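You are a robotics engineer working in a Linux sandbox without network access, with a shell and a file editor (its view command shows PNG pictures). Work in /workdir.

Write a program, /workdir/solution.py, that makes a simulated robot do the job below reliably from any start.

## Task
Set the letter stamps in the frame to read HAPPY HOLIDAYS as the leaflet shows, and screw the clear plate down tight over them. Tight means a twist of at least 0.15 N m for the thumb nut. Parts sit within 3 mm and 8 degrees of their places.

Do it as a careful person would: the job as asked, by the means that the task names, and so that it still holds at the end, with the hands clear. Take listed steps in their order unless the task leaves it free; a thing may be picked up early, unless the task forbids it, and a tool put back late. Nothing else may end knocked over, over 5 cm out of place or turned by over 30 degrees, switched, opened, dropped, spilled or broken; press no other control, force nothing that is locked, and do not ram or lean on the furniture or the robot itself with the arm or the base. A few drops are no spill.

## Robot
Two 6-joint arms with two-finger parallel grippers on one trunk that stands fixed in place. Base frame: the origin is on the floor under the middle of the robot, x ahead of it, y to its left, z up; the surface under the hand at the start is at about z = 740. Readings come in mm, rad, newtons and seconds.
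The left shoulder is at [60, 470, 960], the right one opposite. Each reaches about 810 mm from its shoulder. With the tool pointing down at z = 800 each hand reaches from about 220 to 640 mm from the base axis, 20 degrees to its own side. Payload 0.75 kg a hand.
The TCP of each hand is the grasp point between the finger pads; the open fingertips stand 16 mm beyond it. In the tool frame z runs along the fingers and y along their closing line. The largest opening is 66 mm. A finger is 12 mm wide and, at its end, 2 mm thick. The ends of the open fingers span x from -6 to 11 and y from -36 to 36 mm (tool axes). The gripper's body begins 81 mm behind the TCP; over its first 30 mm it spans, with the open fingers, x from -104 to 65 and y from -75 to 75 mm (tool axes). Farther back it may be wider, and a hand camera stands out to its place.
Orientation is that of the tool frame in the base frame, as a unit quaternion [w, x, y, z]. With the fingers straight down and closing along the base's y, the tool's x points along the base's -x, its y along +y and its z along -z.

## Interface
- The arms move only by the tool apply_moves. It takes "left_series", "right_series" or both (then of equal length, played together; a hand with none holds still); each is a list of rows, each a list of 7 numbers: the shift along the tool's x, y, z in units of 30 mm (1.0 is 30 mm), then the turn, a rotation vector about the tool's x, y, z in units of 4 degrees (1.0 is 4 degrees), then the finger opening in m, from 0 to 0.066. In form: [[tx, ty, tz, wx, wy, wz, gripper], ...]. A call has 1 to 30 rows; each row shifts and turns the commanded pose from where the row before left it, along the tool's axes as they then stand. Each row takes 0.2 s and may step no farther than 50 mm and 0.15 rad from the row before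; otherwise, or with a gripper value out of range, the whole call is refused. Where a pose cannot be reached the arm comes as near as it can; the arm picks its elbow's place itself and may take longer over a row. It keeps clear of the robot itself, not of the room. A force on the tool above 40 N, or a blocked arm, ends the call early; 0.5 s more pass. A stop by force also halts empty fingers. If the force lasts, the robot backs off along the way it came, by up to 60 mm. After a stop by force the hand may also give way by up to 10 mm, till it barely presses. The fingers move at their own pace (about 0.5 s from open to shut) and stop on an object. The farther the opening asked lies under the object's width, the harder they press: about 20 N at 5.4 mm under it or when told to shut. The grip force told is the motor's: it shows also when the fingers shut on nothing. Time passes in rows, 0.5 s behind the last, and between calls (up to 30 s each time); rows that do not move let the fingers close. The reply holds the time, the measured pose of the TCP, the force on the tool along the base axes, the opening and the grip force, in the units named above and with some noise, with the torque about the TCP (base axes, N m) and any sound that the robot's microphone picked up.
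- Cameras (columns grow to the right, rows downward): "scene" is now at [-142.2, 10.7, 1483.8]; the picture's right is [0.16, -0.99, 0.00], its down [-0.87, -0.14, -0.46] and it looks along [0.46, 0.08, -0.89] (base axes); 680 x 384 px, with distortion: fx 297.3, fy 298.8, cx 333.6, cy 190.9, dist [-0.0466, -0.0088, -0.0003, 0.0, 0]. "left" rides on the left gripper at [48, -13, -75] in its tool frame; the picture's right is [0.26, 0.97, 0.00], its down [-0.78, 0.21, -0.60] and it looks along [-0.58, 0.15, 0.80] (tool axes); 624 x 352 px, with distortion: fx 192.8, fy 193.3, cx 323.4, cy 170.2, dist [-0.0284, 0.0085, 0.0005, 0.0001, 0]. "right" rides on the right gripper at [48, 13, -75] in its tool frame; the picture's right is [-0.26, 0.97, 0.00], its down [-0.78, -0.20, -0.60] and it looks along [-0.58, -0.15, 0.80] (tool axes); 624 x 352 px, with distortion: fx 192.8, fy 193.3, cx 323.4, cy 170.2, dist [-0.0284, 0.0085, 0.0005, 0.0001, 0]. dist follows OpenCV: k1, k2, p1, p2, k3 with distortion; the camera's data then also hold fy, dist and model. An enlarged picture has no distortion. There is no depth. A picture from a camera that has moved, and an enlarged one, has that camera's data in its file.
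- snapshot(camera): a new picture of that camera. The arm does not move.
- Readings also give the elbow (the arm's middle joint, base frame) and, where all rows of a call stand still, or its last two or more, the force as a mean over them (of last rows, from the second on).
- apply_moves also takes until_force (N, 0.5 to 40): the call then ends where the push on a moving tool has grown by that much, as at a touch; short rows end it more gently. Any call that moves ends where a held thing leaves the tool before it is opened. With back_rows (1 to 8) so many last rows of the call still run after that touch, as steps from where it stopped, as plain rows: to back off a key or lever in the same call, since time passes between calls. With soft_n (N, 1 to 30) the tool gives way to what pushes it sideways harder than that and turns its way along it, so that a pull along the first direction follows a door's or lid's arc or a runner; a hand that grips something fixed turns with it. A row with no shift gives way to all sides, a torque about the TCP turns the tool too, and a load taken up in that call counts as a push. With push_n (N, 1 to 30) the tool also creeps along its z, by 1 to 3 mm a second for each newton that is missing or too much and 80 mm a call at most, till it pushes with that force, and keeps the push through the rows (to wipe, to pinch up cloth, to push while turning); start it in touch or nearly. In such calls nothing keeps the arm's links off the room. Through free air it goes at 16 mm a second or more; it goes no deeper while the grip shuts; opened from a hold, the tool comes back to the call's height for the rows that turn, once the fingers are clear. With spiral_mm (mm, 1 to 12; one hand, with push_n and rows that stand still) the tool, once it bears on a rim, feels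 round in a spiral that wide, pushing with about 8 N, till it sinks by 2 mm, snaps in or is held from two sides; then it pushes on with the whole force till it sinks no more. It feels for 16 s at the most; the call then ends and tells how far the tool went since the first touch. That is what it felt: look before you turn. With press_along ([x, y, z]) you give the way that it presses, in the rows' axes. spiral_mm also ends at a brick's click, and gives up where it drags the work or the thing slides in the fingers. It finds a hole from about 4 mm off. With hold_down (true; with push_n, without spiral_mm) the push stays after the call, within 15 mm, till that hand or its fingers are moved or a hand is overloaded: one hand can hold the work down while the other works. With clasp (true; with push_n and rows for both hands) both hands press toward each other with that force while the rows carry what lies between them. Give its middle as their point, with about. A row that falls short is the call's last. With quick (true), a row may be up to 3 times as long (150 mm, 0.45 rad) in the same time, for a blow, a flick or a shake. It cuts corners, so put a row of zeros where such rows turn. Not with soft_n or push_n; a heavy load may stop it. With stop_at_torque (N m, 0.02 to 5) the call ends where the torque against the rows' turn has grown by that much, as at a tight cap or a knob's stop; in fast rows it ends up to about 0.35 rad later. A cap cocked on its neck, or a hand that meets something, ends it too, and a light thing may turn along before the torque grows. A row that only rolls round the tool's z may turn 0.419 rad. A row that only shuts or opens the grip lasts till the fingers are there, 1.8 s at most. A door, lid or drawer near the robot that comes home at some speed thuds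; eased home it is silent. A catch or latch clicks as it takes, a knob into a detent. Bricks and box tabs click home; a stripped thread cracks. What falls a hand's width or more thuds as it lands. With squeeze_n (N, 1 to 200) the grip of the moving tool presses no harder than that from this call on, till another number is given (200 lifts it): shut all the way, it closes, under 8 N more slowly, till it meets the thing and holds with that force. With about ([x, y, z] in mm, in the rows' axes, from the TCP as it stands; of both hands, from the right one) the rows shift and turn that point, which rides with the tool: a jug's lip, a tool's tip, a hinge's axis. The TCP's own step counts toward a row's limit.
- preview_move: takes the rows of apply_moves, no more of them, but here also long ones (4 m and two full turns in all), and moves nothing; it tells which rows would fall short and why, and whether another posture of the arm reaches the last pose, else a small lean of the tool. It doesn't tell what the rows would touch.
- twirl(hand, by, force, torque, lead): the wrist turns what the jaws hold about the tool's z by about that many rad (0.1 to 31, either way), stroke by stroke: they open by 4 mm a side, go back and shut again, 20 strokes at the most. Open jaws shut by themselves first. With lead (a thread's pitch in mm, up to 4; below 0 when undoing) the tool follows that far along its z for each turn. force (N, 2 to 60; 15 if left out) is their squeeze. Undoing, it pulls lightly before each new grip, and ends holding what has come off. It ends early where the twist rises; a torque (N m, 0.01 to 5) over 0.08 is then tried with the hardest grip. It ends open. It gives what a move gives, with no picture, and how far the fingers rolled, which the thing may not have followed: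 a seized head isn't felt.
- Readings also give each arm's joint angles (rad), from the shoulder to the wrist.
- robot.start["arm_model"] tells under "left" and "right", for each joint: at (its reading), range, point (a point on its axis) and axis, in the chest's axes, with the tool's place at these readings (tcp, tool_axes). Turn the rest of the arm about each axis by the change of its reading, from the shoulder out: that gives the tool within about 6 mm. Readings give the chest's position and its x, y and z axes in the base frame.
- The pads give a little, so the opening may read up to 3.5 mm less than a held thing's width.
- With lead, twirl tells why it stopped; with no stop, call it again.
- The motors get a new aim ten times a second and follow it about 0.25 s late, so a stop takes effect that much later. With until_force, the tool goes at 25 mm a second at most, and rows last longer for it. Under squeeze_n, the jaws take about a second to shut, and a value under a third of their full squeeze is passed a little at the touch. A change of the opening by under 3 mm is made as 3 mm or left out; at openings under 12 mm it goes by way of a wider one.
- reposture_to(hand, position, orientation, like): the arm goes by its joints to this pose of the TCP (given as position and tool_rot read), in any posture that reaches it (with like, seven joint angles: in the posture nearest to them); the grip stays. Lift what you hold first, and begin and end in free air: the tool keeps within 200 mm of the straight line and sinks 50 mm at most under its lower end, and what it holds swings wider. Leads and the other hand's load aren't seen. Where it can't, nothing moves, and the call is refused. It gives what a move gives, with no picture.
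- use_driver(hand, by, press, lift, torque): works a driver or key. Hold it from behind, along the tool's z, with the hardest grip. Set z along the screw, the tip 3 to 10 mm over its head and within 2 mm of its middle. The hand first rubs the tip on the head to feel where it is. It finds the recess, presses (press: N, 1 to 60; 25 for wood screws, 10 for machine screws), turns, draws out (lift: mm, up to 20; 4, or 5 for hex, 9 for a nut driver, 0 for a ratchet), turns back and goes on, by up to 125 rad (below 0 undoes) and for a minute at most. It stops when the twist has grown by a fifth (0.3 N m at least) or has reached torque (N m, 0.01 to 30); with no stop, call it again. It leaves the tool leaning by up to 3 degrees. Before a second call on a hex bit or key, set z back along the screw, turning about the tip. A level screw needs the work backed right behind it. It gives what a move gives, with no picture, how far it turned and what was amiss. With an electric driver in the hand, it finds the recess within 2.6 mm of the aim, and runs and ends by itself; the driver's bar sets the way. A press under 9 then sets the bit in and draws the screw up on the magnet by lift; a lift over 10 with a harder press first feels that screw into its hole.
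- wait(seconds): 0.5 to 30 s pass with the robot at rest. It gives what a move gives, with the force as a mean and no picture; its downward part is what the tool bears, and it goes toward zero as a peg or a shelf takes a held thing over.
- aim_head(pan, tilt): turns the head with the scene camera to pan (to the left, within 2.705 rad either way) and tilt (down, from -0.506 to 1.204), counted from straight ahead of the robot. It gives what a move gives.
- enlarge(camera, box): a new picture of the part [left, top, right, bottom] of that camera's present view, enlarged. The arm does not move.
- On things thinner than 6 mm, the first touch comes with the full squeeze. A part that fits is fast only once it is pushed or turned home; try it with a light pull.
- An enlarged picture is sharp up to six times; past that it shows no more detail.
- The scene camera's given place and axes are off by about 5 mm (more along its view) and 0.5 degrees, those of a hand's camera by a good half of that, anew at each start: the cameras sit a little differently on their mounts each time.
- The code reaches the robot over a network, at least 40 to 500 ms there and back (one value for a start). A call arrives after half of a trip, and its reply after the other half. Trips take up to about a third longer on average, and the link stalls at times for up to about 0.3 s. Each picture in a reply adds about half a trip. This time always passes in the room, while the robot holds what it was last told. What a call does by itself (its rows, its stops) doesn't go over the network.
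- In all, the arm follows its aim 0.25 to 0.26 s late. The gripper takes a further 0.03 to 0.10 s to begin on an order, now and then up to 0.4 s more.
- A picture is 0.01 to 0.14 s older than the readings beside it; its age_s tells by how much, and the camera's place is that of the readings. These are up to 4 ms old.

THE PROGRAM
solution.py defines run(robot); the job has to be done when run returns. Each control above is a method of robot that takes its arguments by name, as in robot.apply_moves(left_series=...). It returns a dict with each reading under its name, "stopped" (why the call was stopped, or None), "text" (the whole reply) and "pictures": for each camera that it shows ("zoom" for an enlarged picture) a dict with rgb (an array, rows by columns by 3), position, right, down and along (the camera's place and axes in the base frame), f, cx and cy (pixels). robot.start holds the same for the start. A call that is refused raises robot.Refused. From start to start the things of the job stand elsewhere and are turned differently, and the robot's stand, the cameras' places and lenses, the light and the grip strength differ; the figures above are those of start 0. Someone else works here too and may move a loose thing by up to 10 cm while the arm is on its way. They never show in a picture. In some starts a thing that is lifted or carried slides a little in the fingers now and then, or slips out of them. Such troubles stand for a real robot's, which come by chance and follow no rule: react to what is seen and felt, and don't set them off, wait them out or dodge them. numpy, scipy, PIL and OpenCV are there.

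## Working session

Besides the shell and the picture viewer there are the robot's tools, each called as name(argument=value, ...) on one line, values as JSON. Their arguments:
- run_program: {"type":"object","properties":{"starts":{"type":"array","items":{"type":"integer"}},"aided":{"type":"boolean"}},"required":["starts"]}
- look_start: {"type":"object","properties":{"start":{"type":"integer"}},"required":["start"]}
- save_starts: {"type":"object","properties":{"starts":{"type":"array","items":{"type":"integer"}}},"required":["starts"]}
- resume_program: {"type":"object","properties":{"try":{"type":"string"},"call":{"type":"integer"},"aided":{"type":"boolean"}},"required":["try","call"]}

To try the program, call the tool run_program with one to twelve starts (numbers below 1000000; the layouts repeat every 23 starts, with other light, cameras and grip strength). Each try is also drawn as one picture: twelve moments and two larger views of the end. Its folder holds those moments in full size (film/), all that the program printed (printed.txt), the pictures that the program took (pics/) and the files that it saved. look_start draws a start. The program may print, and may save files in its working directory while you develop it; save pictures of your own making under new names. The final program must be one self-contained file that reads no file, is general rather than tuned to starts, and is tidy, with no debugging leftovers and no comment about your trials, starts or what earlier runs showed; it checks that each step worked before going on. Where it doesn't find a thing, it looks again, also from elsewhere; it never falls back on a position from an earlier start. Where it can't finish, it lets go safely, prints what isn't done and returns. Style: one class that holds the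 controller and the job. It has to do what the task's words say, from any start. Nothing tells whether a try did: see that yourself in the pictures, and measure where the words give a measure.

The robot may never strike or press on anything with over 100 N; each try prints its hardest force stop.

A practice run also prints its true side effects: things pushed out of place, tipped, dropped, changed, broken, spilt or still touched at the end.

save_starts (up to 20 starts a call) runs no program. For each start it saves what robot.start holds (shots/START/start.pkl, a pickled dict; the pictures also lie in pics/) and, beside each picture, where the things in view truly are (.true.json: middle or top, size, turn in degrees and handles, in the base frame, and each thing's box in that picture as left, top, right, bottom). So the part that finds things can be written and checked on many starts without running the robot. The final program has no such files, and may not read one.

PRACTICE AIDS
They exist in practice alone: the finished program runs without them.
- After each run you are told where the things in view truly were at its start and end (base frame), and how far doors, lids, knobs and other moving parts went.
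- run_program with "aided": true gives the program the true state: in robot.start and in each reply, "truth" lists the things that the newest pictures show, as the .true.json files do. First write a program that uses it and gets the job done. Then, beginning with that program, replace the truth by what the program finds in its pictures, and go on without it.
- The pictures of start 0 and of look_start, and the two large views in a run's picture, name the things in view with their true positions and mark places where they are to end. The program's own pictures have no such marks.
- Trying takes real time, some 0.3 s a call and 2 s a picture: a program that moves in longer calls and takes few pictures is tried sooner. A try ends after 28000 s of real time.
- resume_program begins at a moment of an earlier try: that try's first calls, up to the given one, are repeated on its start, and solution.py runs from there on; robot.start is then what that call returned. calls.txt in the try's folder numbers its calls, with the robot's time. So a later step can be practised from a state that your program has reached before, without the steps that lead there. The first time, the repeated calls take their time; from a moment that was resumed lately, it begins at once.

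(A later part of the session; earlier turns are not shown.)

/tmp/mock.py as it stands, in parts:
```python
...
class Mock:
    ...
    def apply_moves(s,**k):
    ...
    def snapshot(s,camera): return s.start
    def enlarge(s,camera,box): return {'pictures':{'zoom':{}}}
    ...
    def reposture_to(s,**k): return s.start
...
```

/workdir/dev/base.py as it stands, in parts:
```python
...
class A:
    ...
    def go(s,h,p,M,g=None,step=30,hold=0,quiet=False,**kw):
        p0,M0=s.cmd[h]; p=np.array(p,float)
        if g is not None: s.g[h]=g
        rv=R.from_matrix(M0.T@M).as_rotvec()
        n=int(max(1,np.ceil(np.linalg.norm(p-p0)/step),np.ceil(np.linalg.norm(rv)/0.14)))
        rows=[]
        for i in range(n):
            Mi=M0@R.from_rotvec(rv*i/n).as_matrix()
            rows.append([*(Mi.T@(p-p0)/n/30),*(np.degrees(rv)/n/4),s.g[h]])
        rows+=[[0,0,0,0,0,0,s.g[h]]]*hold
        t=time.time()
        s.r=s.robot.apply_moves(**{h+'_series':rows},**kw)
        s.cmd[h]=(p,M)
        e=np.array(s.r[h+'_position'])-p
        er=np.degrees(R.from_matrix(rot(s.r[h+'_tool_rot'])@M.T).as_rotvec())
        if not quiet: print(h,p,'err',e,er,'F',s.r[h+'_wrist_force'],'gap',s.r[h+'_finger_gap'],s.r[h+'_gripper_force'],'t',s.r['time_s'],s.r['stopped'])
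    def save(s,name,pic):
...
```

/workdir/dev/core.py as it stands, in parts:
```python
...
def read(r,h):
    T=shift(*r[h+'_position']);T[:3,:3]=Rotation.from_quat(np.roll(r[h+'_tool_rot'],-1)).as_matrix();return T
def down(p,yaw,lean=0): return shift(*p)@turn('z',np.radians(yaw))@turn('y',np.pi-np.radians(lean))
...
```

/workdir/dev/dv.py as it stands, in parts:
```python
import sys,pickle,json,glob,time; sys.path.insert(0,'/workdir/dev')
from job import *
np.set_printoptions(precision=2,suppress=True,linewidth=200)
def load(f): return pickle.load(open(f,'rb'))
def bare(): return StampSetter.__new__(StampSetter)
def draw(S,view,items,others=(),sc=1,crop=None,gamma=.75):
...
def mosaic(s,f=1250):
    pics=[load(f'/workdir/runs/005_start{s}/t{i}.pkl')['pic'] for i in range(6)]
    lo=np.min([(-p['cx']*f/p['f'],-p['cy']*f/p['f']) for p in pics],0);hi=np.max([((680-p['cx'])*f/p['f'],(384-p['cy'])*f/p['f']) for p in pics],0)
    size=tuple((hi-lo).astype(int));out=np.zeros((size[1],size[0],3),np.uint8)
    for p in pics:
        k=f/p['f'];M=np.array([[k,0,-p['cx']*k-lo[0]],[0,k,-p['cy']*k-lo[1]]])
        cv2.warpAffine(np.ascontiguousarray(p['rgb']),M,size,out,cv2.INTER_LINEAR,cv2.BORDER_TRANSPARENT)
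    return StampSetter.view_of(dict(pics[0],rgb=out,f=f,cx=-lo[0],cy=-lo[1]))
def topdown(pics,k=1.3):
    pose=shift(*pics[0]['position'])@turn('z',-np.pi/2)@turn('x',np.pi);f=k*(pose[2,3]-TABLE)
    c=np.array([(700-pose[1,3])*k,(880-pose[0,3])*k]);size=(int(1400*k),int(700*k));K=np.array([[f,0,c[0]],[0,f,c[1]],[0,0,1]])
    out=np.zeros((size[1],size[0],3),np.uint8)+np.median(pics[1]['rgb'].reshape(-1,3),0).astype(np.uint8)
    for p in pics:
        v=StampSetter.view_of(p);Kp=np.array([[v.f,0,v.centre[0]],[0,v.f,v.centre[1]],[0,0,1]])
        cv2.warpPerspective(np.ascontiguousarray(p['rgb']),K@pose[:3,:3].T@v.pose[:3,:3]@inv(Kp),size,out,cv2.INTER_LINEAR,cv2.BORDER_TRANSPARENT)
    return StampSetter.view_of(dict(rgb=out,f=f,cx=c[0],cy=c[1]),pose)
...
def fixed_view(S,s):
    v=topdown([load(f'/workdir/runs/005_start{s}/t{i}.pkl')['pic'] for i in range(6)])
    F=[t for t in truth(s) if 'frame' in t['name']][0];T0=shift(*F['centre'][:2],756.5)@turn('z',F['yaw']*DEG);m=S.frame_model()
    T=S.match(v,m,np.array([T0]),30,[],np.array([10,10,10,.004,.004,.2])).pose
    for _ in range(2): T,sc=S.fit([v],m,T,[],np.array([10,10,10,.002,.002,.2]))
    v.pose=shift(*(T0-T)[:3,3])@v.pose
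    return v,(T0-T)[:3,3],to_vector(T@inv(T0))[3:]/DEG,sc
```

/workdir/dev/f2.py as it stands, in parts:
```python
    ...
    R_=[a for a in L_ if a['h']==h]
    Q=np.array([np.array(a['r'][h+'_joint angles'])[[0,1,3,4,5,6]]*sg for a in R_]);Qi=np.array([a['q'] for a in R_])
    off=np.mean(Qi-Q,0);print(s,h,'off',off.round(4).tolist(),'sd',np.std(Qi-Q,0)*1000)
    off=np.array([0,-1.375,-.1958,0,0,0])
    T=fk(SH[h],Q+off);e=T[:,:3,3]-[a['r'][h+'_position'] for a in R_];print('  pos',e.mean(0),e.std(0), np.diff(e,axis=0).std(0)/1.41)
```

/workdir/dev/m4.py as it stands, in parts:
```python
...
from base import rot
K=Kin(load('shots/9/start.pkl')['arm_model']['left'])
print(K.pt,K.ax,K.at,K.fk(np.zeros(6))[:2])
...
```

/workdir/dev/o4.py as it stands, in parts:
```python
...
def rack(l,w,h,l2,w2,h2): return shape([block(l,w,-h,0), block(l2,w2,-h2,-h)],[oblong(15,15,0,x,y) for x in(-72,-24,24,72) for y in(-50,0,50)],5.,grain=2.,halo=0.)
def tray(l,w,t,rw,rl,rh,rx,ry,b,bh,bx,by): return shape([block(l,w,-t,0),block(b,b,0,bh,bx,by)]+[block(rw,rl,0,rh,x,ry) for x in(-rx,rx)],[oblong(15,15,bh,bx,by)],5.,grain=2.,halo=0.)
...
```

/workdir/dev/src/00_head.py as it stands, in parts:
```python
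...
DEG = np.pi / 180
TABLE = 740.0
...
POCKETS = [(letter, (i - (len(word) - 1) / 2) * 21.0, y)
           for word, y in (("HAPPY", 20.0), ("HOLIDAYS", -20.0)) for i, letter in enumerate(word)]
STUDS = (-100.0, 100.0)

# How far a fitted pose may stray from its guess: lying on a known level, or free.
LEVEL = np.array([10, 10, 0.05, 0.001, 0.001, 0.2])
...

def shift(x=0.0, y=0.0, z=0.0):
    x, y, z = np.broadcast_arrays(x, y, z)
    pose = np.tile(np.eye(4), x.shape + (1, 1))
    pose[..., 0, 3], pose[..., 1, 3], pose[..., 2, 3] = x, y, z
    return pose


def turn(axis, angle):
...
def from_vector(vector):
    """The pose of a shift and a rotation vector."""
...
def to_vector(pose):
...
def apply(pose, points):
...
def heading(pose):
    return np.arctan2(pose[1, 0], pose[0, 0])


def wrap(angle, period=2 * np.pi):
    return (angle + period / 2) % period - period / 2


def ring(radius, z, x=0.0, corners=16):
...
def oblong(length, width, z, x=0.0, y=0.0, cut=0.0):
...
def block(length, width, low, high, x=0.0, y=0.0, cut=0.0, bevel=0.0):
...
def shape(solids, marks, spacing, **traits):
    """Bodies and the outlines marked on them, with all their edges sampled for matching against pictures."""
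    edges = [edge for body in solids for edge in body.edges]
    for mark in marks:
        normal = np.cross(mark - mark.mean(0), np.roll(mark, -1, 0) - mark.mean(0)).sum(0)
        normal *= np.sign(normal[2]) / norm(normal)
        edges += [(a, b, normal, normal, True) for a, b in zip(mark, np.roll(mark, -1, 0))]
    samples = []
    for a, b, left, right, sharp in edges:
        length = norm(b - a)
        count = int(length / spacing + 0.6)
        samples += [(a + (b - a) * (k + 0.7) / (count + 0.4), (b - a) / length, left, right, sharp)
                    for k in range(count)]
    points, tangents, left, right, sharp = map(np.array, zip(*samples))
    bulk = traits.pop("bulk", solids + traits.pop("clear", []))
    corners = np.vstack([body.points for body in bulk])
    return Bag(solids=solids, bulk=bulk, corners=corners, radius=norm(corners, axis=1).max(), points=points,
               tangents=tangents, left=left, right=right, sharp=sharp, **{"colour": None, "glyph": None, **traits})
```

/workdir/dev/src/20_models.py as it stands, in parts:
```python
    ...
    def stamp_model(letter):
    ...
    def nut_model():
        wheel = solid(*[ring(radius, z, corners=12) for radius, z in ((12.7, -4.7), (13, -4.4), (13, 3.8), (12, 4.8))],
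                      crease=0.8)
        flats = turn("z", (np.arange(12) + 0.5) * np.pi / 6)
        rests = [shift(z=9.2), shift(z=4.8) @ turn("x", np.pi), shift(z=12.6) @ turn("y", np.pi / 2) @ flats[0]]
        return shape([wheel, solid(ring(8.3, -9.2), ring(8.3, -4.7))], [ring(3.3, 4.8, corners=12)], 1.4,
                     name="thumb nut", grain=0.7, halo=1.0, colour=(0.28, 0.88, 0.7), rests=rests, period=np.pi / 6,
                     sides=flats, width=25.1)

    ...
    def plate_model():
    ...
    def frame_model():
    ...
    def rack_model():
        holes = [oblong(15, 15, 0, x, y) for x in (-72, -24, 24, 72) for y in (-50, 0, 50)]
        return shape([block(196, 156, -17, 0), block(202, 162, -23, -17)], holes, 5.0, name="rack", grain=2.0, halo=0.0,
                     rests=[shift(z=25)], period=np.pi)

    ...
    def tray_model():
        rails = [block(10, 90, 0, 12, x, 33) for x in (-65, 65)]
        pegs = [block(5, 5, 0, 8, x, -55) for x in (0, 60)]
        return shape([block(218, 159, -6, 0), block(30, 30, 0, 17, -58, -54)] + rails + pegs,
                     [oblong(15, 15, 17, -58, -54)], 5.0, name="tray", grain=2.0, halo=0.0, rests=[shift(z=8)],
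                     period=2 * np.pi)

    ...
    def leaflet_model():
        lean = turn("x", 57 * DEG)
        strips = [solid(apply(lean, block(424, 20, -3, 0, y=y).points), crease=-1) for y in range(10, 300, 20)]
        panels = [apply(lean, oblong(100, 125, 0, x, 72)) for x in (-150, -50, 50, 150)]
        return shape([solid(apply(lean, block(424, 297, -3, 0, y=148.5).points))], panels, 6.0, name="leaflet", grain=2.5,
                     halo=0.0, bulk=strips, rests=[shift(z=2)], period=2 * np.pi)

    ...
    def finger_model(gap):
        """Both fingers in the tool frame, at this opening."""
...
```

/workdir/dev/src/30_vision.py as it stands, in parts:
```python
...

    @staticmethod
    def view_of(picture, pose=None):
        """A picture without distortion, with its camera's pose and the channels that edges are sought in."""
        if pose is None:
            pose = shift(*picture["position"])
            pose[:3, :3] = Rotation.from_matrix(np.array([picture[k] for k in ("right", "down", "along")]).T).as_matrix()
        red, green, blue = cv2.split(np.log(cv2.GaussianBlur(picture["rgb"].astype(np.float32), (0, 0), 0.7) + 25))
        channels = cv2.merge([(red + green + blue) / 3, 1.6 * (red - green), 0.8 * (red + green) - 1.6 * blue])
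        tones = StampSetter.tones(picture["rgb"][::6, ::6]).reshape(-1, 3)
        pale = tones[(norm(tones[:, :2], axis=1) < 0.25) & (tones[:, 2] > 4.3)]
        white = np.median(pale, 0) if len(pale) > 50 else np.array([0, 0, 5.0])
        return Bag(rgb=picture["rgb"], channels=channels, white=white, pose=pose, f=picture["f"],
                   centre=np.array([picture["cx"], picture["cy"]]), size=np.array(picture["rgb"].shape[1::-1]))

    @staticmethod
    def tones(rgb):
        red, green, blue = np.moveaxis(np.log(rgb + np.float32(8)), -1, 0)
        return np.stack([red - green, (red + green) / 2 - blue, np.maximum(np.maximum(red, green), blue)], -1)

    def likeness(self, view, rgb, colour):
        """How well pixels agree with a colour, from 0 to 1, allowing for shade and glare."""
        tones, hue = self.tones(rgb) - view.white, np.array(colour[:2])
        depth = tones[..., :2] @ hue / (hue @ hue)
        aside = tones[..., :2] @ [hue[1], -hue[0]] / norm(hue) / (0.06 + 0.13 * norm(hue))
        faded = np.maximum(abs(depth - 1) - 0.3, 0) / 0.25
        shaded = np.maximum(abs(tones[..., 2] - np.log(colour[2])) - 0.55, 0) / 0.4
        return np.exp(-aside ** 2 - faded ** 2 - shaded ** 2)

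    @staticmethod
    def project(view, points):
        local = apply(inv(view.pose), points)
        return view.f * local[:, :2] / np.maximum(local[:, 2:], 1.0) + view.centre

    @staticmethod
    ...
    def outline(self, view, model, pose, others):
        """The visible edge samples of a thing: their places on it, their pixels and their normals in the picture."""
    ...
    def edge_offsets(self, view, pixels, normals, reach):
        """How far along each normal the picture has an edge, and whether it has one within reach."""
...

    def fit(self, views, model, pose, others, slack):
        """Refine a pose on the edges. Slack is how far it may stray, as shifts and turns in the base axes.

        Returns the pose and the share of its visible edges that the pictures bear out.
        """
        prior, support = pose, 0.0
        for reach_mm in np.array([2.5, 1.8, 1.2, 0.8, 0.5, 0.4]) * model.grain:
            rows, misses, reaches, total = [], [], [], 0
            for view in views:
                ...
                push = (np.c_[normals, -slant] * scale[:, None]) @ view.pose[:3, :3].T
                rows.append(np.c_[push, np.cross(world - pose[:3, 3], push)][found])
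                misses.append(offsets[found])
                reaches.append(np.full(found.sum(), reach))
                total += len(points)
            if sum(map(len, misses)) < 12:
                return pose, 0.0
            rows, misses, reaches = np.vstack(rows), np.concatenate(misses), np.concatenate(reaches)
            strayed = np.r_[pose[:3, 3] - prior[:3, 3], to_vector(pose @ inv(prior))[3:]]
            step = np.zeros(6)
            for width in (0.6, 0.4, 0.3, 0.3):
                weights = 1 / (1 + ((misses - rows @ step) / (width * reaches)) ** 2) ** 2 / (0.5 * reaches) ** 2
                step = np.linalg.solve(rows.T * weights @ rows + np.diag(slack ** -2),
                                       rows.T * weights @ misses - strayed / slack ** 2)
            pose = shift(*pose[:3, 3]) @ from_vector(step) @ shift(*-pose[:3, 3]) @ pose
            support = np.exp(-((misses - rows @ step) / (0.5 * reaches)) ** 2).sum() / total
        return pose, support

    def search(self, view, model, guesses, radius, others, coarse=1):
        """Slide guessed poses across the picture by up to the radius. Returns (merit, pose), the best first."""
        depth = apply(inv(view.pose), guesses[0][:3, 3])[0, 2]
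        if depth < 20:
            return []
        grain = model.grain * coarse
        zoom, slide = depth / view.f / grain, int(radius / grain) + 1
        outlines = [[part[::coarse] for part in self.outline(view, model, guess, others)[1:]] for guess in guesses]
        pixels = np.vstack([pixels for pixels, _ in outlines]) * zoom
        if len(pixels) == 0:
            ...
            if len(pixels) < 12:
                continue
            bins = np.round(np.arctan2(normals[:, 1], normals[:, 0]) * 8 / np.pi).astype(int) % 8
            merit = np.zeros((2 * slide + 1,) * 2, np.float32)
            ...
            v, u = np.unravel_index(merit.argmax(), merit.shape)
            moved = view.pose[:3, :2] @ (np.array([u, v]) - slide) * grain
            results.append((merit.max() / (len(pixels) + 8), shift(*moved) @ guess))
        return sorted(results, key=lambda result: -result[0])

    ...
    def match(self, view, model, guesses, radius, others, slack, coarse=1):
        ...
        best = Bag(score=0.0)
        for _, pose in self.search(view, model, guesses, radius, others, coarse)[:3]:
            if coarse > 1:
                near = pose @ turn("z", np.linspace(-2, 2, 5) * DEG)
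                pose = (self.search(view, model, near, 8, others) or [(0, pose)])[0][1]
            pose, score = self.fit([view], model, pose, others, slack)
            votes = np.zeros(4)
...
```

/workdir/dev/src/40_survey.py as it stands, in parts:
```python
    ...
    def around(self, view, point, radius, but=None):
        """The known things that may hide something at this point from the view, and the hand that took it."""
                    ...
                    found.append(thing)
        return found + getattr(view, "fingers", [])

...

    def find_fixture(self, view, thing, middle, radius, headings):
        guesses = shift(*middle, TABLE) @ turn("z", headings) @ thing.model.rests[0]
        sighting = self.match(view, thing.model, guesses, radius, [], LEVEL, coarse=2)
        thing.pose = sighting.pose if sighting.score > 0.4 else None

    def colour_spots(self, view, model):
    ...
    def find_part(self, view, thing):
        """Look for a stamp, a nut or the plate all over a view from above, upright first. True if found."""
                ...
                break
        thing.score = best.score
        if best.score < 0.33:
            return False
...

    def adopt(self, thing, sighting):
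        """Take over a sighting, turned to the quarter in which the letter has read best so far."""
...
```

```bash
cd /workdir
python3 - <<'E'
p='/workdir/dev/src/20_models.py';s=open(p).read()
s=s.replace("block(196, 156, -17, 0), block(202, 162, -23, -17)","block(196, 156, -16.5, 0), block(200.5, 162, -23, -16.5)")
s=s.replace("block(10, 90, 0, 12, x, 33)","block(10, 90, 0, 11.5, x, 33)").replace("block(218, 159, -6, 0), block(30, 30, 0, 17, -58, -54)","block(220, 160, -7, 0), block(31, 31, 0, 16, -57, -54)").replace("oblong(15, 15, 17, -58, -54)","oblong(15, 15, 16, -57, -54)")
s=s.replace('turn("x", 57 * DEG)','turn("x", 60 * DEG)').replace("oblong(100, 125, 0, x, 72)","oblong(100, 125, 0, x, 69)")
s=s.replace("ring(8.3, -9.2), ring(8.3, -4.7)","ring(8.5, -9.2), ring(8.5, -4.7)")
open(p,'w').write(s)
p='/workdir/dev/src/30_vision.py';s=open(p).read()
s=s.replace('''        for _, pose in self.search(view, model, guesses, radius, others, coarse)[:3]:
            if coarse > 1:
                near = pose @ turn("z", np.linspace(-2, 2, 5) * DEG)
                pose = (self.search(view, model, near, 8, others) or [(0, pose)])[0][1]
''','''        for _, guess, moved in self.search(view, model, guesses, radius, others, coarse)[:3]:
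            ray = guess[:3, 3] + moved - view.pose[:3, 3]
            pose = shift(*moved - ray * (moved * ray @ slack[:3] ** -2) / (ray * ray @ slack[:3] ** -2)) @ guess
            if coarse > 1:
                near = pose @ turn("z", np.linspace(-2, 2, 5) * DEG)
                for _, guess, moved in self.search(view, model, near, 8, others)[:1]:
                    pose = shift(*moved) @ guess
''')
s=s.replace("results.append((merit.max() / (len(pixels) + 8), shift(*moved) @ guess))","results.append((merit.max() / (len(pixels) + 8), guess, moved))").replace("Returns (merit, pose), the best first.","Returns (merit, guess, shift), best first.")
s=s.replace('''            pose, score = self.fit([view], model, pose, others, slack)''','''            pose, score = self.fit(view, model, pose, others, slack)''')
a=s.index("    def fit(");b=s.index("            strayed =")
s=s[:a]+'''    def fit(self, view, model, pose, others, slack):
        """Refine a pose on the edges. Slack is how far it may stray, as shifts and turns in the base axes.

        Returns the pose and the share of its visible edges that the picture bears out.
        """
        prior, support = pose, 0.0
        for reach_mm in np.array([2.5, 1.8, 1.2, 0.8, 0.5, 0.4]) * model.grain:
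            points, pixels, normals = self.outline(view, model, pose, others)
            if len(points) < 12:
                return pose, 0.0
            world = apply(pose, points)
            scale = view.f / apply(inv(view.pose), world)[:, 2]
            reach = max(2.0, reach_mm * np.median(scale))
            misses, found = self.edge_offsets(view, pixels, normals, reach)
            slant = (normals * (pixels - view.centre)).sum(1) / view.f
            push = (np.c_[normals, -slant] * scale[:, None]) @ view.pose[:3, :3].T
            rows, misses = np.c_[push, np.cross(world - pose[:3, 3], push)][found], misses[found]
'''+s[b:]
s=s.replace("(width * reaches)","(width * reach)").replace("(0.5 * reaches)","(0.5 * reach)").replace(".sum() / total",".sum() / len(points)")
open(p,'w').write(s)
p='/workdir/dev/src/00_head.py';s=open(p).read()
a=s.index("# How far a fitted");b=s.index("\n\ndef shift")
s=s[:a]+'''
# Joints from the waist to the wrist's roll: the range that is used, and how far their readings are off as a rule.
JOINT_LOW = np.array([-2.0, -2.9, 0.24, -1.7, 0.25, -2.95])
JOINT_HIGH = np.array([2.0, -0.18, 2.8, 1.7, 2.1, 2.95])
JOINT_ERROR = np.array([0.8, 0.5, 0.6, 2.5, 1.5, 0.8]) * DEG

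# How far a fitted pose may stray from its guess, as shifts and turns in the base axes.
LEVEL = np.array([10, 10, 0.3, 0.001, 0.001, 0.2])
FLAT = np.array([10, 10, 4, 0.004, 0.004, 0.2])
RESTING = np.array([10, 10, 5, 0.05, 0.05, 0.2])
FREE = np.array([10, 10, 10, 0.1, 0.1, 0.2])

# The map of heights: its corner, its cell, and the robot's stand on it.
MAP_CORNER, MAP_CELL, MAP_SHAPE = np.array([0.0, -900.0]), 1.5, (700, 1200)
STAND_FRONT, STAND_TOP = 190.0, 845.0
'''.lstrip('\n')+s[b:]
s=s.replace('''def wrap(''','''def apart(a, b):
    """The distance and the angle between two poses."""
    vector = to_vector(inv(a) @ b)
    return norm(vector[..., :3], axis=-1), norm(vector[..., 3:], axis=-1)


def wrap(''')
s=s.replace("    return np.arctan2(pose[1, 0], pose[0, 0])","    return np.arctan2(pose[..., 1, 0], pose[..., 0, 0])")
open(p,'w').write(s)
E
sed -i 's/S.fit(\[v\]/S.fit(v/g' dev/dv.py dev/dim.py
cat > dev/src/10_class.py <<'E'
class StampSetter:
    """The controller of both arms, and the job."""

    def __init__(self, robot):
        self.robot = robot
        self.reply = robot.start
        self.arms = [self.make_arm("left", 1), self.make_arm("right", -1)]
        self.frame, self.rack, self.tray, self.leaflet, self.plate = map(self.make_thing, (
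            self.frame_model(), self.rack_model(), self.tray_model(), self.leaflet_model(), self.plate_model()))
        self.stamps = [self.make_thing(self.stamp_model(letter)) for letter, _, _ in POCKETS]
        self.nuts = [self.make_thing(self.nut_model()) for _ in STUDS]
        self.parts = [self.plate] + self.stamps + self.nuts
        self.things = [self.frame, self.rack, self.tray, self.leaflet] + self.parts
        self.head = self.head_error = np.eye(4)

    @staticmethod
    def make_thing(model):
        """pose is None while the thing is not found; seat is its pose in the frame once it is set there."""
        return Bag(model=model, pose=None, seat=None, votes=np.zeros(4))

    def make_arm(self, name, side):
        start = self.robot.start
        chain = start["arm_model"][name]
        shoulder, elbow, wrist = (np.array(chain["point"][i]) for i in (1, 3, 5))
        arm = Bag(name=name, side=side, shoulder=shift(*shoulder + start["chest position"]), offsets=np.zeros(6),
                  links=(norm(elbow - shoulder), norm(wrist - elbow), norm(chain["tcp"] - wrist)),
                  drag=np.zeros((2, 6)), gap=66.0, held=None, grip=None, parked=False)
        arm.joints = arm.command = self.inverse(arm, self.reading(arm))
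        arm.mount = arm.told_mount = inv(self.reading(arm)) @ self.camera_pose(start["pictures"][name])
        return arm

    # ---------------------------------------------------------------- the arms

    def reading(self, arm):
        pose = shift(*self.reply[arm.name + "_position"])
        pose[:3, :3] = Rotation.from_quat(np.roll(self.reply[arm.name + "_tool_rot"], -1)).as_matrix()
        return pose

    @staticmethod
    def forward(arm, joints):
        waist, lift, elbow, twist, pitch, roll = np.moveaxis(joints, -1, 0)
        upper, fore, hand = arm.links
        return (arm.shoulder @ turn("z", waist) @ turn("y", lift) @ shift(upper) @ turn("y", elbow) @ shift(fore)
                @ turn("x", twist) @ turn("y", pitch) @ turn("x", roll) @ shift(hand) @ turn("y", np.pi / 2))

    @staticmethod
    def inverse(arm, pose):
        """The joints for a tool pose, elbow up. Out of reach, the elbow comes out straight."""
        upper, fore, hand = arm.links
        pose = inv(arm.shoulder) @ pose @ turn("y", -np.pi / 2)
        wrist = pose[..., :3, 3] - hand * pose[..., :3, 0]
        span = norm(wrist, axis=-1)
        waist = np.arctan2(wrist[..., 1], wrist[..., 0])
        elbow = np.arccos(np.clip((span ** 2 - upper ** 2 - fore ** 2) / (2 * upper * fore), -1, 1))
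        lift = -np.arcsin(wrist[..., 2] / span) - np.arctan2(fore * np.sin(elbow), upper + fore * np.cos(elbow))
        rest = turn("y", -lift - elbow) @ turn("z", -waist) @ pose
        return np.stack([waist, lift, elbow, np.arctan2(rest[..., 1, 0], -rest[..., 2, 0]),
                         np.arccos(np.clip(rest[..., 0, 0], -1, 1)), np.arctan2(rest[..., 0, 1], rest[..., 0, 2])], -1)

    def tool(self, arm):
        """Where the tool truly is."""
        return self.forward(arm, arm.joints + arm.offsets)

    def solve(self, arm, pose):
        """The joint readings that truly bring the tool to a pose."""
        return self.inverse(arm, pose) - arm.offsets

    @staticmethod
    def within(joints, grace=0.0):
        return ((joints > JOINT_LOW - grace) & (joints < JOINT_HIGH + grace)).all(-1)

    def take_reply(self, reply):
        self.reply = reply
        for arm in self.arms:
            arm.joints = self.inverse(arm, self.reading(arm))
            if arm.held:
                arm.held.pose = self.tool(arm) @ arm.grip

    def friction(self, arm, joints):
        """How far each joint's command has to lead it to slide it backward, and forward."""
        lever = norm((self.forward(arm, joints) @ [0, 0, -110, 1] - arm.shoulder[:, 3])[..., :2], axis=-1)[..., None]
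        middle = lever * [0, -4e-5, 0, 0, 0, 0] + [0, 0, -0.002, 0, 0, 0]
        half = lever * [0, 2e-5, 0, 0, 0, 0] + [0.003, 0.010, 0.010, 0.006, 0.005, 0.004]
        return middle - half + arm.drag[0], middle + half + arm.drag[1]

    def anchor(self, arm):
        """Make the robot's commanded pose a known one that holds the arm where it is."""
        arm.command = arm.joints + sum(self.friction(arm, arm.joints)) / 2
        pose = self.forward(arm, arm.command)
        self.take_reply(self.robot.reposture_to(
            hand=arm.name, position=pose[:3, 3].tolist(), like=list(self.reply[arm.name + "_joint angles"]),
            orientation=np.roll(Rotation.from_matrix(pose[:3, :3]).as_quat(), 1).tolist()))

    def send(self, arm, commands):
        """Play joint commands as rows. False if the robot stopped short."""
        poses = [self.forward(arm, arm.command)]
        for a, b in zip([arm.command, *commands], commands):
            distance, angle = apart(self.forward(arm, a), self.forward(arm, b))
            count = int(max(distance / 42, angle / 0.13)) + 1
            poses += list(self.forward(arm, np.linspace(a, b, count + 1)[1:]))
        steps = to_vector(inv(poses[:-1]) @ np.array(poses[1:])) / np.repeat([30, 4 * DEG], 3)
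        rows = np.c_[steps, np.full(len(steps), arm.gap / 1000)].tolist()
        arm.command, arm.parked = commands[-1], False
        for first in range(0, len(rows), 30):
            self.take_reply(self.robot.apply_moves(**{arm.name + "_series": rows[first:first + 30]}))
            if self.reply["stopped"]:
                self.anchor(arm)
                return False
        return True

    def drive(self, arm, path, free=True):
        """Follow joint waypoints, leading each joint by its friction. A move through free air teaches the friction."""
        path = np.clip(np.atleast_2d(path), JOINT_LOW - 0.06, JOINT_HIGH + [0.06, 0.015, 0.06, 0.06, 0.06, 0.06])
        ways = np.clip(np.diff([arm.joints, *path], axis=0) / 0.0004, -1, 1)
        backward, onward = self.friction(arm, path)
        resting = path + (onward + backward) / 2
        leading = resting + ways * (onward - backward) / 2
        if not self.send(arm, [*leading, leading[-1], resting[-1]]):
            return False
        miss = path[-1] - arm.joints
        if free and abs(miss).max() < 0.03:
            arm.drag = np.clip(arm.drag + 0.6 * miss * [ways[-1] == -1, ways[-1] == 1], -0.025, 0.025)
        return True

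    def glide(self, arm, pose, step=8.0, free=True):
        """Take the tool straight to a pose, in steps of this length."""
        here = self.tool(arm)
        change = to_vector(inv(here) @ pose)
        count = int(max(norm(change[:3]) / step, norm(change[3:]) / (step / 100))) + 1
        poses = np.array([here @ from_vector(change * k / count) for k in range(1, count + 1)])
        return self.drive(arm, self.solve(arm, poses), free)

    def settle(self, arm, pose, across=0.5, angle=0.4 * DEG):
        """Correct the tool in free air till it stands at a pose, or nearly."""
        for _ in range(6):
            here = self.tool(arm)
            miss = pose[:3, 3] - here[:3, 3]
            if apart(here, pose)[1] > angle:
                goal = self.solve(arm, pose)
            elif norm(miss * [1, 1, 0.4]) > across:
                nudged = self.forward(arm, arm.joints + arm.offsets + 1e-4 * np.eye(6)[:3])[:, :3, 3] - here[:3, 3]
                goal = arm.joints + np.r_[np.linalg.solve(nudged.T / 1e-4, miss), 0, 0, 0]
            else:
                return True
            if not self.drive(arm, goal):
                break
        return False

    def set_gap(self, arm, gap):
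        """Open or shut the fingers. Returns the gap that they reach."""
        arm.gap = gap
        self.send(arm, [arm.command])
        return self.reply[arm.name + "_finger_gap"]

    def travel(self, arm, pose):
        """Go to a pose over everything in the way, with the other arm out of the way."""
        for other in self.arms:
            if other is not arm:
                self.park(other)
        return self.swing(arm, pose)

    def swing(self, arm, pose):
        goal = self.solve(arm, pose)
        count = int(max(abs(goal - arm.joints) / [0.06, 0.06, 0.08, 0.1, 0.1, 0.11])) + 2
        poses = self.forward(arm, np.linspace(arm.joints, goal, count) + arm.offsets)
        ground = self.ground(arm.held)
        room = self.headroom(ground.wide, poses, self.hand_points(arm.gap))
        if arm.held:
            room = np.minimum(room, self.headroom(ground.wide, poses @ arm.grip, arm.held.model.corners))
        rise = 18 - room.min()
        if rise > 4 and apart(poses[0], pose)[0] > 15:
            slope = shift(z=np.linspace(0, min(rise, 150), int(rise / 15) + 2)[:, None])
            poses = np.vstack([slope[1:, 0] @ poses[0], slope[-1] @ poses[1:], slope[-2::-1, 0] @ pose])
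        else:
            poses = poses[1:]
        return self.drive(arm, self.solve(arm, poses))

    def park(self, arm):
        """Take the hand aside, out of the head camera's view and out of the other arm's way."""
        if not arm.parked:
            pose = shift(150, 700 * arm.side, 1030) @ turn("z", arm.side * np.pi / 4) @ turn("y", np.pi)
            arm.parked = self.swing(arm, pose) or self.swing(arm, pose)

    # ---------------------------------------------------------------- room to move in

    @staticmethod
    def cells(points):
        return np.clip(np.round((points[..., :2] - MAP_CORNER) / MAP_CELL).astype(int), 0, np.array(MAP_SHAPE) - 1)

    def heights(self, things):
        """A map of how high these things and the robot's stand rise."""
        heights = np.full(MAP_SHAPE, TABLE, np.float32)
        heights[:int(STAND_FRONT / MAP_CELL)] = STAND_TOP
        bodies = [apply(thing.pose, body.points) for thing in things if thing.pose is not None for body in thing.model.bulk]
        for points in sorted(bodies, key=lambda points: points[:, 2].max()):
            cv2.fillConvexPoly(heights, cv2.convexHull(np.int32(self.cells(points)[:, ::-1])), points[:, 2].max())
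        return heights

    def ground(self, but=None):
        """The heights of all things but one, grown by a tight and by a wide margin."""
        heights = self.heights([thing for thing in self.things if thing is not but])
        return Bag(heights=heights, tight=cv2.dilate(heights, np.ones((3, 3))),
                   wide=cv2.dilate(heights, cv2.getStructuringElement(cv2.MORPH_ELLIPSE, (13, 13))))

    def headroom(self, heights, poses, points):
        """For each pose, how far the lowest of these points on it stays above a map of heights."""
        world = apply(poses, points)
        cells = self.cells(world)
        return (world[..., 2] - heights[cells[..., 0], cells[..., 1]]).min(-1)

    @staticmethod
    def finger_points(gap):
        back = np.array([0, 3, 6, 10, 15, 22, 30, 40, 52, 66, 82])[:, None, None]
        tips = np.array([(-3.2, 1.6, 15.2), (1.6, 1.6, 15.4), (6.5, 1.6, 15.5), (-3.2, 0, 15.2), (6.5, 0, 15.5)])
        slopes = np.array([(-0.37, 0.44, -1), (-0.1, 0.44, -1), (0.19, 0.44, -1), (-0.37, 0.1, -1), (0.19, 0.1, -1)])
        points = (tips + back * slopes).reshape(-1, 3) + [0, gap / 2, 0]
        return np.vstack([points, points * [1, -1, 1]])

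    @staticmethod
    def body_points():
        return np.array([(x, y, z) for x in np.linspace(-104, 65, 9) for y in np.linspace(-75, 75, 9) for z in (-81, -111)
                         if z == -81 or x in (-104, 65)])

    def hand_points(self, gap):
        return np.vstack([self.finger_points(gap), self.body_points()])
E
python3 - <<'E'
p='/workdir/dev/src/30_vision.py';s=open(p).read()
a=s.index("    @staticmethod\n    def view_of");b=s.index("        red, green, blue = cv2.split")
s=s[:a]+'''    @staticmethod
    def camera_pose(picture):
        pose = shift(*picture["position"])
        pose[:3, :3] = Rotation.from_matrix(np.array([picture[axis] for axis in ("right", "down", "along")]).T).as_matrix()
        return pose

    def zoom(self, camera, pose, points):
        """An enlarged picture that takes in these points, from a camera at this pose."""
        lens = self.robot.start["pictures"][camera]
        size = np.array(lens["rgb"].shape[1::-1])
        local = apply(inv(pose), points)
        rays = np.clip(local[:, :2] / np.maximum(local[:, 2:], 10), -1.8, 1.8)
        rays *= 1 + lens.get("dist", [0])[0] * (rays ** 2).sum(1, keepdims=True)
        pixels = np.clip(rays * lens["f"] + [lens["cx"], lens["cy"]], 0, size)
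        half = size * np.clip((np.ptp(pixels, axis=0) / size).max(), 1 / 6, 1) / 2
        middle = np.clip((pixels.min(0) + pixels.max(0)) / 2, half, size - half)
        box = np.round(np.r_[middle - half, middle + half]).astype(int).tolist()
        return self.robot.enlarge(camera=camera, box=box)["pictures"]["zoom"]

    def hand_view(self, arm, points, margin):
        """What a hand's camera sees of these points and so far around them."""
        spread = (points[:, None] + margin * np.vstack([np.eye(3), -np.eye(3)])).reshape(-1, 3)
        picture = self.zoom(arm.name, self.tool(arm) @ arm.mount, spread)
        arm.joints = self.inverse(arm, self.camera_pose(picture) @ inv(arm.told_mount))
        if arm.held:
            arm.held.pose = self.tool(arm) @ arm.grip
        view = self.view_of(picture, self.tool(arm) @ arm.mount)
        view.fingers = [Bag(model=self.finger_model(self.reply[arm.name + "_finger_gap"]), pose=self.tool(arm))]
        return view

    def view_of(self, picture, pose):
        """A picture without distortion, with its camera's pose and the channels that edges are sought in."""
'''+s[b:]
s=s.replace("StampSetter.tones(","self.tones(").replace("white=white, pose=pose,","white=white, pose=pose, fingers=[],")
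s=s.replace('''    def view_of(self, picture, pose):''','''    def overview(self):
        """The whole table in sharp tiles from the head camera, joined into one picture that looks straight down."""
        for arm in self.arms:
            self.park(arm)
        eye = self.head_error @ self.head
        pose = shift(*eye[:3, 3]) @ turn("z", -np.pi / 2) @ turn("x", np.pi)
        picture = {"f": 1.3 * (eye[2, 3] - TABLE), "cx": 1.3 * (720 - eye[1, 3]), "cy": 1.3 * (900 - eye[0, 3])}
        for x, y in [(x, y) for x in (700, 330) for y in (-540, 540, -180, 180)]:
            tile = self.zoom("scene", eye, oblong(370 if x > 500 else 390, 380, TABLE, x + (15 if x > 500 else 20), y))
            if "rgb" not in picture:
                picture["rgb"] = np.full((930, 1870, 3), np.median(tile["rgb"], (0, 1)), np.uint8)
            lenses = [np.array([[p["f"], 0, p["cx"]], [0, p["f"], p["cy"]], [0, 0, 1]]) for p in (picture, tile)]
            warp = lenses[0] @ (inv(pose) @ self.head_error @ self.camera_pose(tile))[:3, :3] @ inv(lenses[1])
            cv2.warpPerspective(np.ascontiguousarray(tile["rgb"]), warp, (1870, 930), picture["rgb"], cv2.INTER_LINEAR,
                                cv2.BORDER_TRANSPARENT)
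        return self.view_of(picture, pose)

    def view_of(self, picture, pose):''')
open(p,'w').write(s)
p='/workdir/dev/dv.py';s=open(p).read()
s=s.replace("StampSetter.view_of(p);","VO(p);").replace("StampSetter.view_of(","VO(").replace("def load(","def VO(p,pose=None): return bare().view_of(p,StampSetter.camera_pose(p) if pose is None else pose)\ndef load(")
open(p,'w').write(s)
p='/workdir/dev/src/40_survey.py';s=open(p).read()
s=s.replace('getattr(view, "fingers", [])','view.fingers').replace('''        thing.score = best.score\n''','')
s=s.replace('''    def find_fixture(self, view, thing, middle, radius, headings):
        guesses = shift(*middle, TABLE) @ turn("z", headings) @ thing.model.rests[0]
        sighting = self.match(view, thing.model, guesses, radius, [], LEVEL, coarse=2)
        thing.pose = sighting.pose if sighting.score > 0.4 else None
''','''    def find_fixture(self, view, thing):
        """Look for the frame, the rack, the tray or the leaflet all over the overview. True if found."""
        middle, radius, headings = (480, 0), 420, np.arange(0, thing.model.period, 3 * DEG)
        if thing is self.leaflet:
            middle, radius, headings = (700, 0), 250, np.arange(-130, -50, 2) * DEG
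        guesses = shift(*middle, TABLE) @ turn("z", headings) @ thing.model.rests[0]
        sighting = self.match(view, thing.model, guesses, radius, [], FLAT, coarse=2)
        if sighting.score > 0.35:
            self.adopt(thing, sighting)
        return sighting.score > 0.35
''')
s+='''        if thing is self.frame:
            for part in self.parts:
                if part.seat is not None:
                    part.pose = thing.pose @ part.seat

    def survey(self):
        """Check with the head camera that all things are where they were, and find those that are not."""
        view = self.overview()
        for thing in self.things:
            if thing.pose is not None and thing.seat is None and not self.confirm(view, thing):
                thing.pose = None
            if thing.pose is None and thing not in self.parts:
                self.find_fixture(view, thing)
        for thing in sorted(self.parts, key=lambda part: part.model.name in ("stamp I", "stamp Y", "thumb nut")):
            if thing.pose is None:
                self.find_part(view, thing)

    def confirm(self, view, thing):
        others = self.around(view, thing.pose[:3, 3], thing.model.radius + 8, thing)
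        sighting = self.match(view, thing.model, thing.pose[None], 8, others, FLAT)
        return sighting.score > 0.35 and apart(sighting.pose, thing.pose)[0] < 7

    def level(self, thing):
        """The pose of a fixture, set flat on the table."""
        return shift(*thing.pose[:2, 3], TABLE) @ turn("z", heading(thing.pose)) @ thing.model.rests[0]

    def inspect(self, arm, thing, radius=12):
        """Measure a resting part with a hand's camera. False if it is not near where it was thought to be."""
        model, middle = thing.model, shift(*thing.pose[:3, 3])
        view = self.hand_view(arm, apply(thing.pose, model.corners), radius)
        others = self.around(view, middle[:3, 3], model.radius + radius, thing)
        spins = turn("z", np.arange(-4, 5) * min(5 * DEG, 3 / model.radius))
        sighting = self.match(view, model, middle @ spins @ inv(middle) @ thing.pose, radius, others, RESTING)
        if sighting.score < 0.5 and model.radius < 50:
            tilts = [np.eye(4), *(turn("z", np.arange(8) * np.pi / 4) @ turn("x", 15 * DEG) @ turn("z", -np.arange(8) * np.pi / 4))]
            spins = turn("z", np.arange(0, model.period, 10 * DEG))
            guesses = np.array([middle @ tilt @ spin @ inv(middle) @ thing.pose for tilt in tilts for spin in spins])
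            sighting = max(sighting, self.match(view, model, guesses, radius, others, FREE), key=lambda s: s.score)
        if sighting.score > 0.4:
            self.adopt(thing, sighting)
        return sighting.score > 0.4

    def inspect_frame(self, arm, near, span=45.0, radius=6.0):
        """Measure the frame with a hand's camera, around a point on it. False if it is not there."""
        view = self.hand_view(arm, apply(self.frame.pose, oblong(2 * span, 90, 0, near)), radius)
        others = self.around(view, self.frame.pose[:3, 3], 130, self.frame)
        spins = turn("z", np.arange(-radius / 3, radius / 3 + 0.1) * DEG)
        sighting = self.match(view, self.frame.model, self.level(self.frame) @ shift(near) @ spins @ shift(-near), radius,
                              others, FLAT)
        if sighting.score > 0.4:
            self.adopt(self.frame, sighting)
        return sighting.score > 0.4

    def inspect_grip(self, arm):
        """Measure how the held part sits in the fingers. False if it is not there."""
        thing = arm.held
        if self.reply[arm.name + "_finger_gap"] < thing.model.width - 5:
            return False
        view = self.hand_view(arm, apply(thing.pose, thing.model.corners), 5)
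        pinch = shift(1.6, 0, 12)
        for swings, radius in (([0], 3), (np.arange(-45, 46, 5 if thing.model.radius < 50 else 1.5), 8)):
            guesses = self.tool(arm) @ pinch @ turn("y", np.array(swings) * DEG) @ inv(pinch) @ arm.grip
            sighting = self.match(view, thing.model, guesses, radius, view.fingers, FREE)
            if sighting.score > 0.55:
                break
        if sighting.score > 0.35:
            self.adopt(thing, sighting)
            arm.grip = inv(self.tool(arm)) @ thing.pose
        return sighting.score > 0.35

    # ---------------------------------------------------------------- calibration

    def calibrate_mount(self, arm):
        """Find where a hand's camera truly sits, from its picture of the fingers. True if they were seen."""
        tool = self.tool(arm)
        view = self.hand_view(arm, apply(tool, oblong(20, 80, 5)), 12)
        fingers = view.fingers[0]
        slack = np.array([5, 5, 5, 0.002, 0.002, 0.002])
        depths = shift(*np.outer(view.pose[:3, 2], [-5, -2.5, 0, 2.5, 5]))
        sighting = self.match(view, fingers.model, depths @ fingers.pose, 8, [], slack)
        if sighting.score > 0.3:
            arm.mount = inv(sighting.pose) @ view.pose
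        return sighting.score > 0.3

    def viewpoints(self, arm, count):
        """Well spread tool poses from which a hand's camera has the frame in view."""
        yaw, lean, aside, distance = np.reshape(np.meshgrid(
            np.arange(-180, 180, 20) * DEG, np.array([-20, 0, 20, 35]) * DEG, np.array([15, 30]) * DEG, [210, 300]), (4, -1))
        poses = (shift(*self.frame.pose[:3, 3]) @ turn("z", yaw) @ turn("y", np.pi - lean)
                 @ shift(distance * np.sin(aside) - 48, 0, 75 - distance * np.cos(aside)))
        joints = self.solve(arm, poses)
        room = self.headroom(self.ground().wide, poses, self.hand_points(66))
        usable = self.within(joints, -0.15) & (room > 50) & (poses[:, 2, 3] > TABLE + 110)
        poses, joints = poses[usable], joints[usable] * [3, 2, 1, 1, 1, 1]
        chosen = [int(abs(joints[:, 5]).argmin())]
        while len(chosen) < min(count, len(poses)):
            chosen.append(int(norm(joints[:, None] - joints[chosen], axis=2).min(1).argmax()))
        return poses[sorted(chosen, key=lambda i: joints[i, 5])]

    def calibrate_arms(self):
        """Find each joint's offset, and the head camera's error, from many looks at the frame."""
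        looks, seen = [], self.frame.pose
        for index, arm in enumerate(self.arms):
            for pose in self.viewpoints(arm, 7):
                self.travel(arm, pose)
                view = self.hand_view(arm, apply(seen, self.frame.model.corners), 25)
                guesses = self.level(self.frame) @ turn("z", np.arange(-8, 9, 2) * DEG)
                sighting = self.match(view, self.frame.model, guesses, 45, view.fingers, FREE * 3)
                if sighting.score > 0.4:
                    pose, _ = self.fit(view, self.frame.model, sighting.pose, view.fingers, FREE * 3)
                    looks.append((index, arm.joints, inv(self.tool(arm)) @ pose))
            if sum(look[0] == index for look in looks) < 3:
                return False

        def unpack(x):
            skews = [shift(z=15) @ from_vector(np.r_[0, 0, 0, v * 0.005]) @ shift(z=-15) for v in x[12:18].reshape(2, 3)]
            frame = shift(*x[18:21] * [15, 15, 0.5]) @ self.level(self.frame) @ turn("z", x[21] * DEG)
            return x[:12].reshape(2, 6) * JOINT_ERROR, skews, frame

        def misses(x):
            offsets, skews, frame = unpack(x)
            errors = [to_vector(inv(frame) @ self.forward(self.arms[i], joints + offsets[i]) @ skews[i] @ in_tool)
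                      for i, joints, in_tool in looks]
            return np.r_[(errors / np.repeat([0.8, 0.003], 3)).ravel(), x]

        offsets, skews, self.frame.pose = unpack(least_squares(misses, np.zeros(22), loss="soft_l1").x)
        for arm, offset, skew in zip(self.arms, offsets, skews):
            arm.offsets, arm.mount = offset, skew @ arm.mount
        self.head_error = shift(*self.frame.pose[:3, 3] - seen[:3, 3]) @ self.head_error
        return True

    def prepare(self):
        """Calibrate the cameras and the arms, and find all things."""
        self.robot.aim_head(pan=0.0, tilt=0.9)
        self.head = self.camera_pose(self.robot.snapshot(camera="scene")["pictures"]["scene"])
        for arm in self.arms:
            self.anchor(arm)
            self.calibrate_mount(arm)
        view = self.overview()
        for thing in (self.frame, self.rack, self.tray, self.leaflet):
            self.find_fixture(view, thing)
        self.calibrate_arms()
        self.rack.pose = self.tray.pose = self.leaflet.pose = None
        self.survey()
'''
open(p,'w').write(s)
E
cat > dev/wrap.py <<'E'
"""development wrapper: logging subclass"""
import sys,os,faulthandler,traceback; sys.path.insert(0,'/workdir/dev')
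from dv import *
def f1(x): return np.round(np.asarray(x,float),1).tolist()
def PT(T): return 'None' if T is None else f"{f1(T[:3,3])} y{heading(T)/DEG:.1f} t{np.arccos(np.clip(T[2,2],-1,1))/DEG:.1f}"
class Dev(StampSetter):
    def __init__(s,robot,limit=3000):
        faulthandler.dump_traceback_later(limit,exit=True)
        s.out=open('log.txt','w');s.n=0;s.calls=0;os.makedirs('ov',exist_ok=True);s.tag=''
        class Count:
            start=robot.start;Refused=robot.Refused
            def __getattr__(c,k):
                def f(**kw):
                    s.calls+=1;r=getattr(robot,k)(**kw)
                    if r.get('stopped'): s.log('STOPPED',k,r['stopped'])
                    if 'sound' in r['text'] or 'heard' in r['text']: s.log('SOUND',[l for l in r['text'].split('\n') if 'sound' in l or 'heard' in l])
                    return r
                return f
        super().__init__(Count())
    def log(s,*a): print(f"[{s.calls} {s.reply['time_s']:.0f}s]",*a,file=s.out,flush=True)
    def match(s,view,model,guesses,radius,others,slack,coarse=1):
        r=super().match(view,model,guesses,radius,others,slack,coarse);s.lastmatch=(view,model,r,others,guesses)
        if view.fingers:
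            s.n+=1;g=guesses[len(guesses)//2]
            s.log(f"  m{s.n}",getattr(model,'name','fingers'),f"{r.score:.2f}",*([PT(r.pose),'d',f1(r.pose[:3,3]-g[:3,3]),f"{apart(r.pose,g)[1]/DEG:.1f}"]+(['v',f1(r.votes)] if r.votes.any() else []) if r.score else []))
            cv2.imwrite(f'ov/{s.n}.jpg',draw(s,view,[(model,r.pose if r.score else g)],others))
            pickle.dump((view.rgb,view.pose,view.f,view.centre,getattr(model,'name','fingers'),guesses,radius,slack,[(getattr(o.model,'name',None),o.pose) for o in others],s.reply.get('left_finger_gap'),s.reply.get('right_finger_gap')),open(f'ov/{s.n}.pkl','wb'))
        return r
    def survey(s):
        old=[t.pose for t in s.things];super().survey()
        s.log('SURVEY','; '.join(f"{t.model.name} {PT(t.pose)}" for t,o in zip(s.things,old) if t.pose is None or o is None or norm(o-t.pose)>3))
        s.n+=1;cv2.imwrite(f'ov/{s.n}.jpg',draw(s,s.ov,[(t.model,t.pose) for t in s.things if t.pose is not None],gamma=1));s.log(f'  overview m{s.n}')
    def overview(s): s.ov=super().overview();return s.ov
    def settle(s,arm,pose,*a,**k):
        c=s.calls;e0=pose[:3,3]-s.tool(arm)[:3,3];r=super().settle(arm,pose,*a,**k)
        s.log('  settle',s.calls-c,r,f1(e0),'->',f1(pose[:3,3]-s.tool(arm)[:3,3]),f"{apart(pose,s.tool(arm))[1]/DEG:.2f}");return r
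    def dump(s,name='state.pkl'):
        pickle.dump(dict(arms=[{k:(s.things.index(v) if k=='held' and v else v) for k,v in vars(a).items()} for a in s.arms],things=[{k:v for k,v in vars(t).items() if k!='model'} for t in s.things],rest={k:v for k,v in vars(s).items() if isinstance(v,np.ndarray)},calls=s.calls),open(name,'wb'))
    def restore(s,name):
        d=load(name)
        for a,v in zip(s.arms,d['arms']): vars(a).update(v);a.held=s.things[a.held] if a.held else None
        for t,v in zip(s.things,d['things']): vars(t).update(v)
        vars(s).update(d['rest'])
E
cat > solution.py <<'E'
import sys; sys.path.insert(0,'/workdir/dev')
from wrap import *
def run(robot):
    S=Dev(robot,900);S.prepare()
    for a in S.arms: S.log(a.name,'off',a.offsets/DEG,'mount',to_vector(inv(a.told_mount)@a.mount)*[1,1,1,57,57,57],'drag',a.drag*1000)
    S.log('head',S.head_error[:3,3]);S.dump()
    rng=np.random.default_rng(0);L=[]
    for a in S.arms:
        for p,yaw,lean in(((345,60,860),-90,0),((330,-40,860),-90,20),((580,300,860),90,0),((650,150,860),-30,35),((300,350,860),0,0)):
            T=shift(p[0],p[1]*a.side,p[2])@turn('z',yaw*a.side*DEG)@turn('y',np.pi-lean*DEG)
            S.travel(a,T);S.settle(a,T)
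            T=shift(*rng.normal(0,2,2),-20)@T;S.glide(a,T);S.settle(a,T)
            T=shift(*rng.normal(0,1,2),0)@T;S.settle(a,T)
            T=shift(z=-18)@T;S.glide(a,T,3);e=T[:3,3]-S.tool(a)[:3,3];S.take_reply(S.robot.wait(seconds=3));e2=T[:3,3]-S.tool(a)[:3,3]
            T=shift(z=25)@T;S.glide(a,T,5);S.log('DOWN',f1(e),'3s',f1(e2),'UP',f1(T[:3,3]-S.tool(a)[:3,3]),'band',f1(np.array(S.friction(a,a.joints))*1000))
E
python3 tools/build.py; python3 -c "import sys;sys.path.insert(0,'dev');import wrap"
```

```text
(no output)
```

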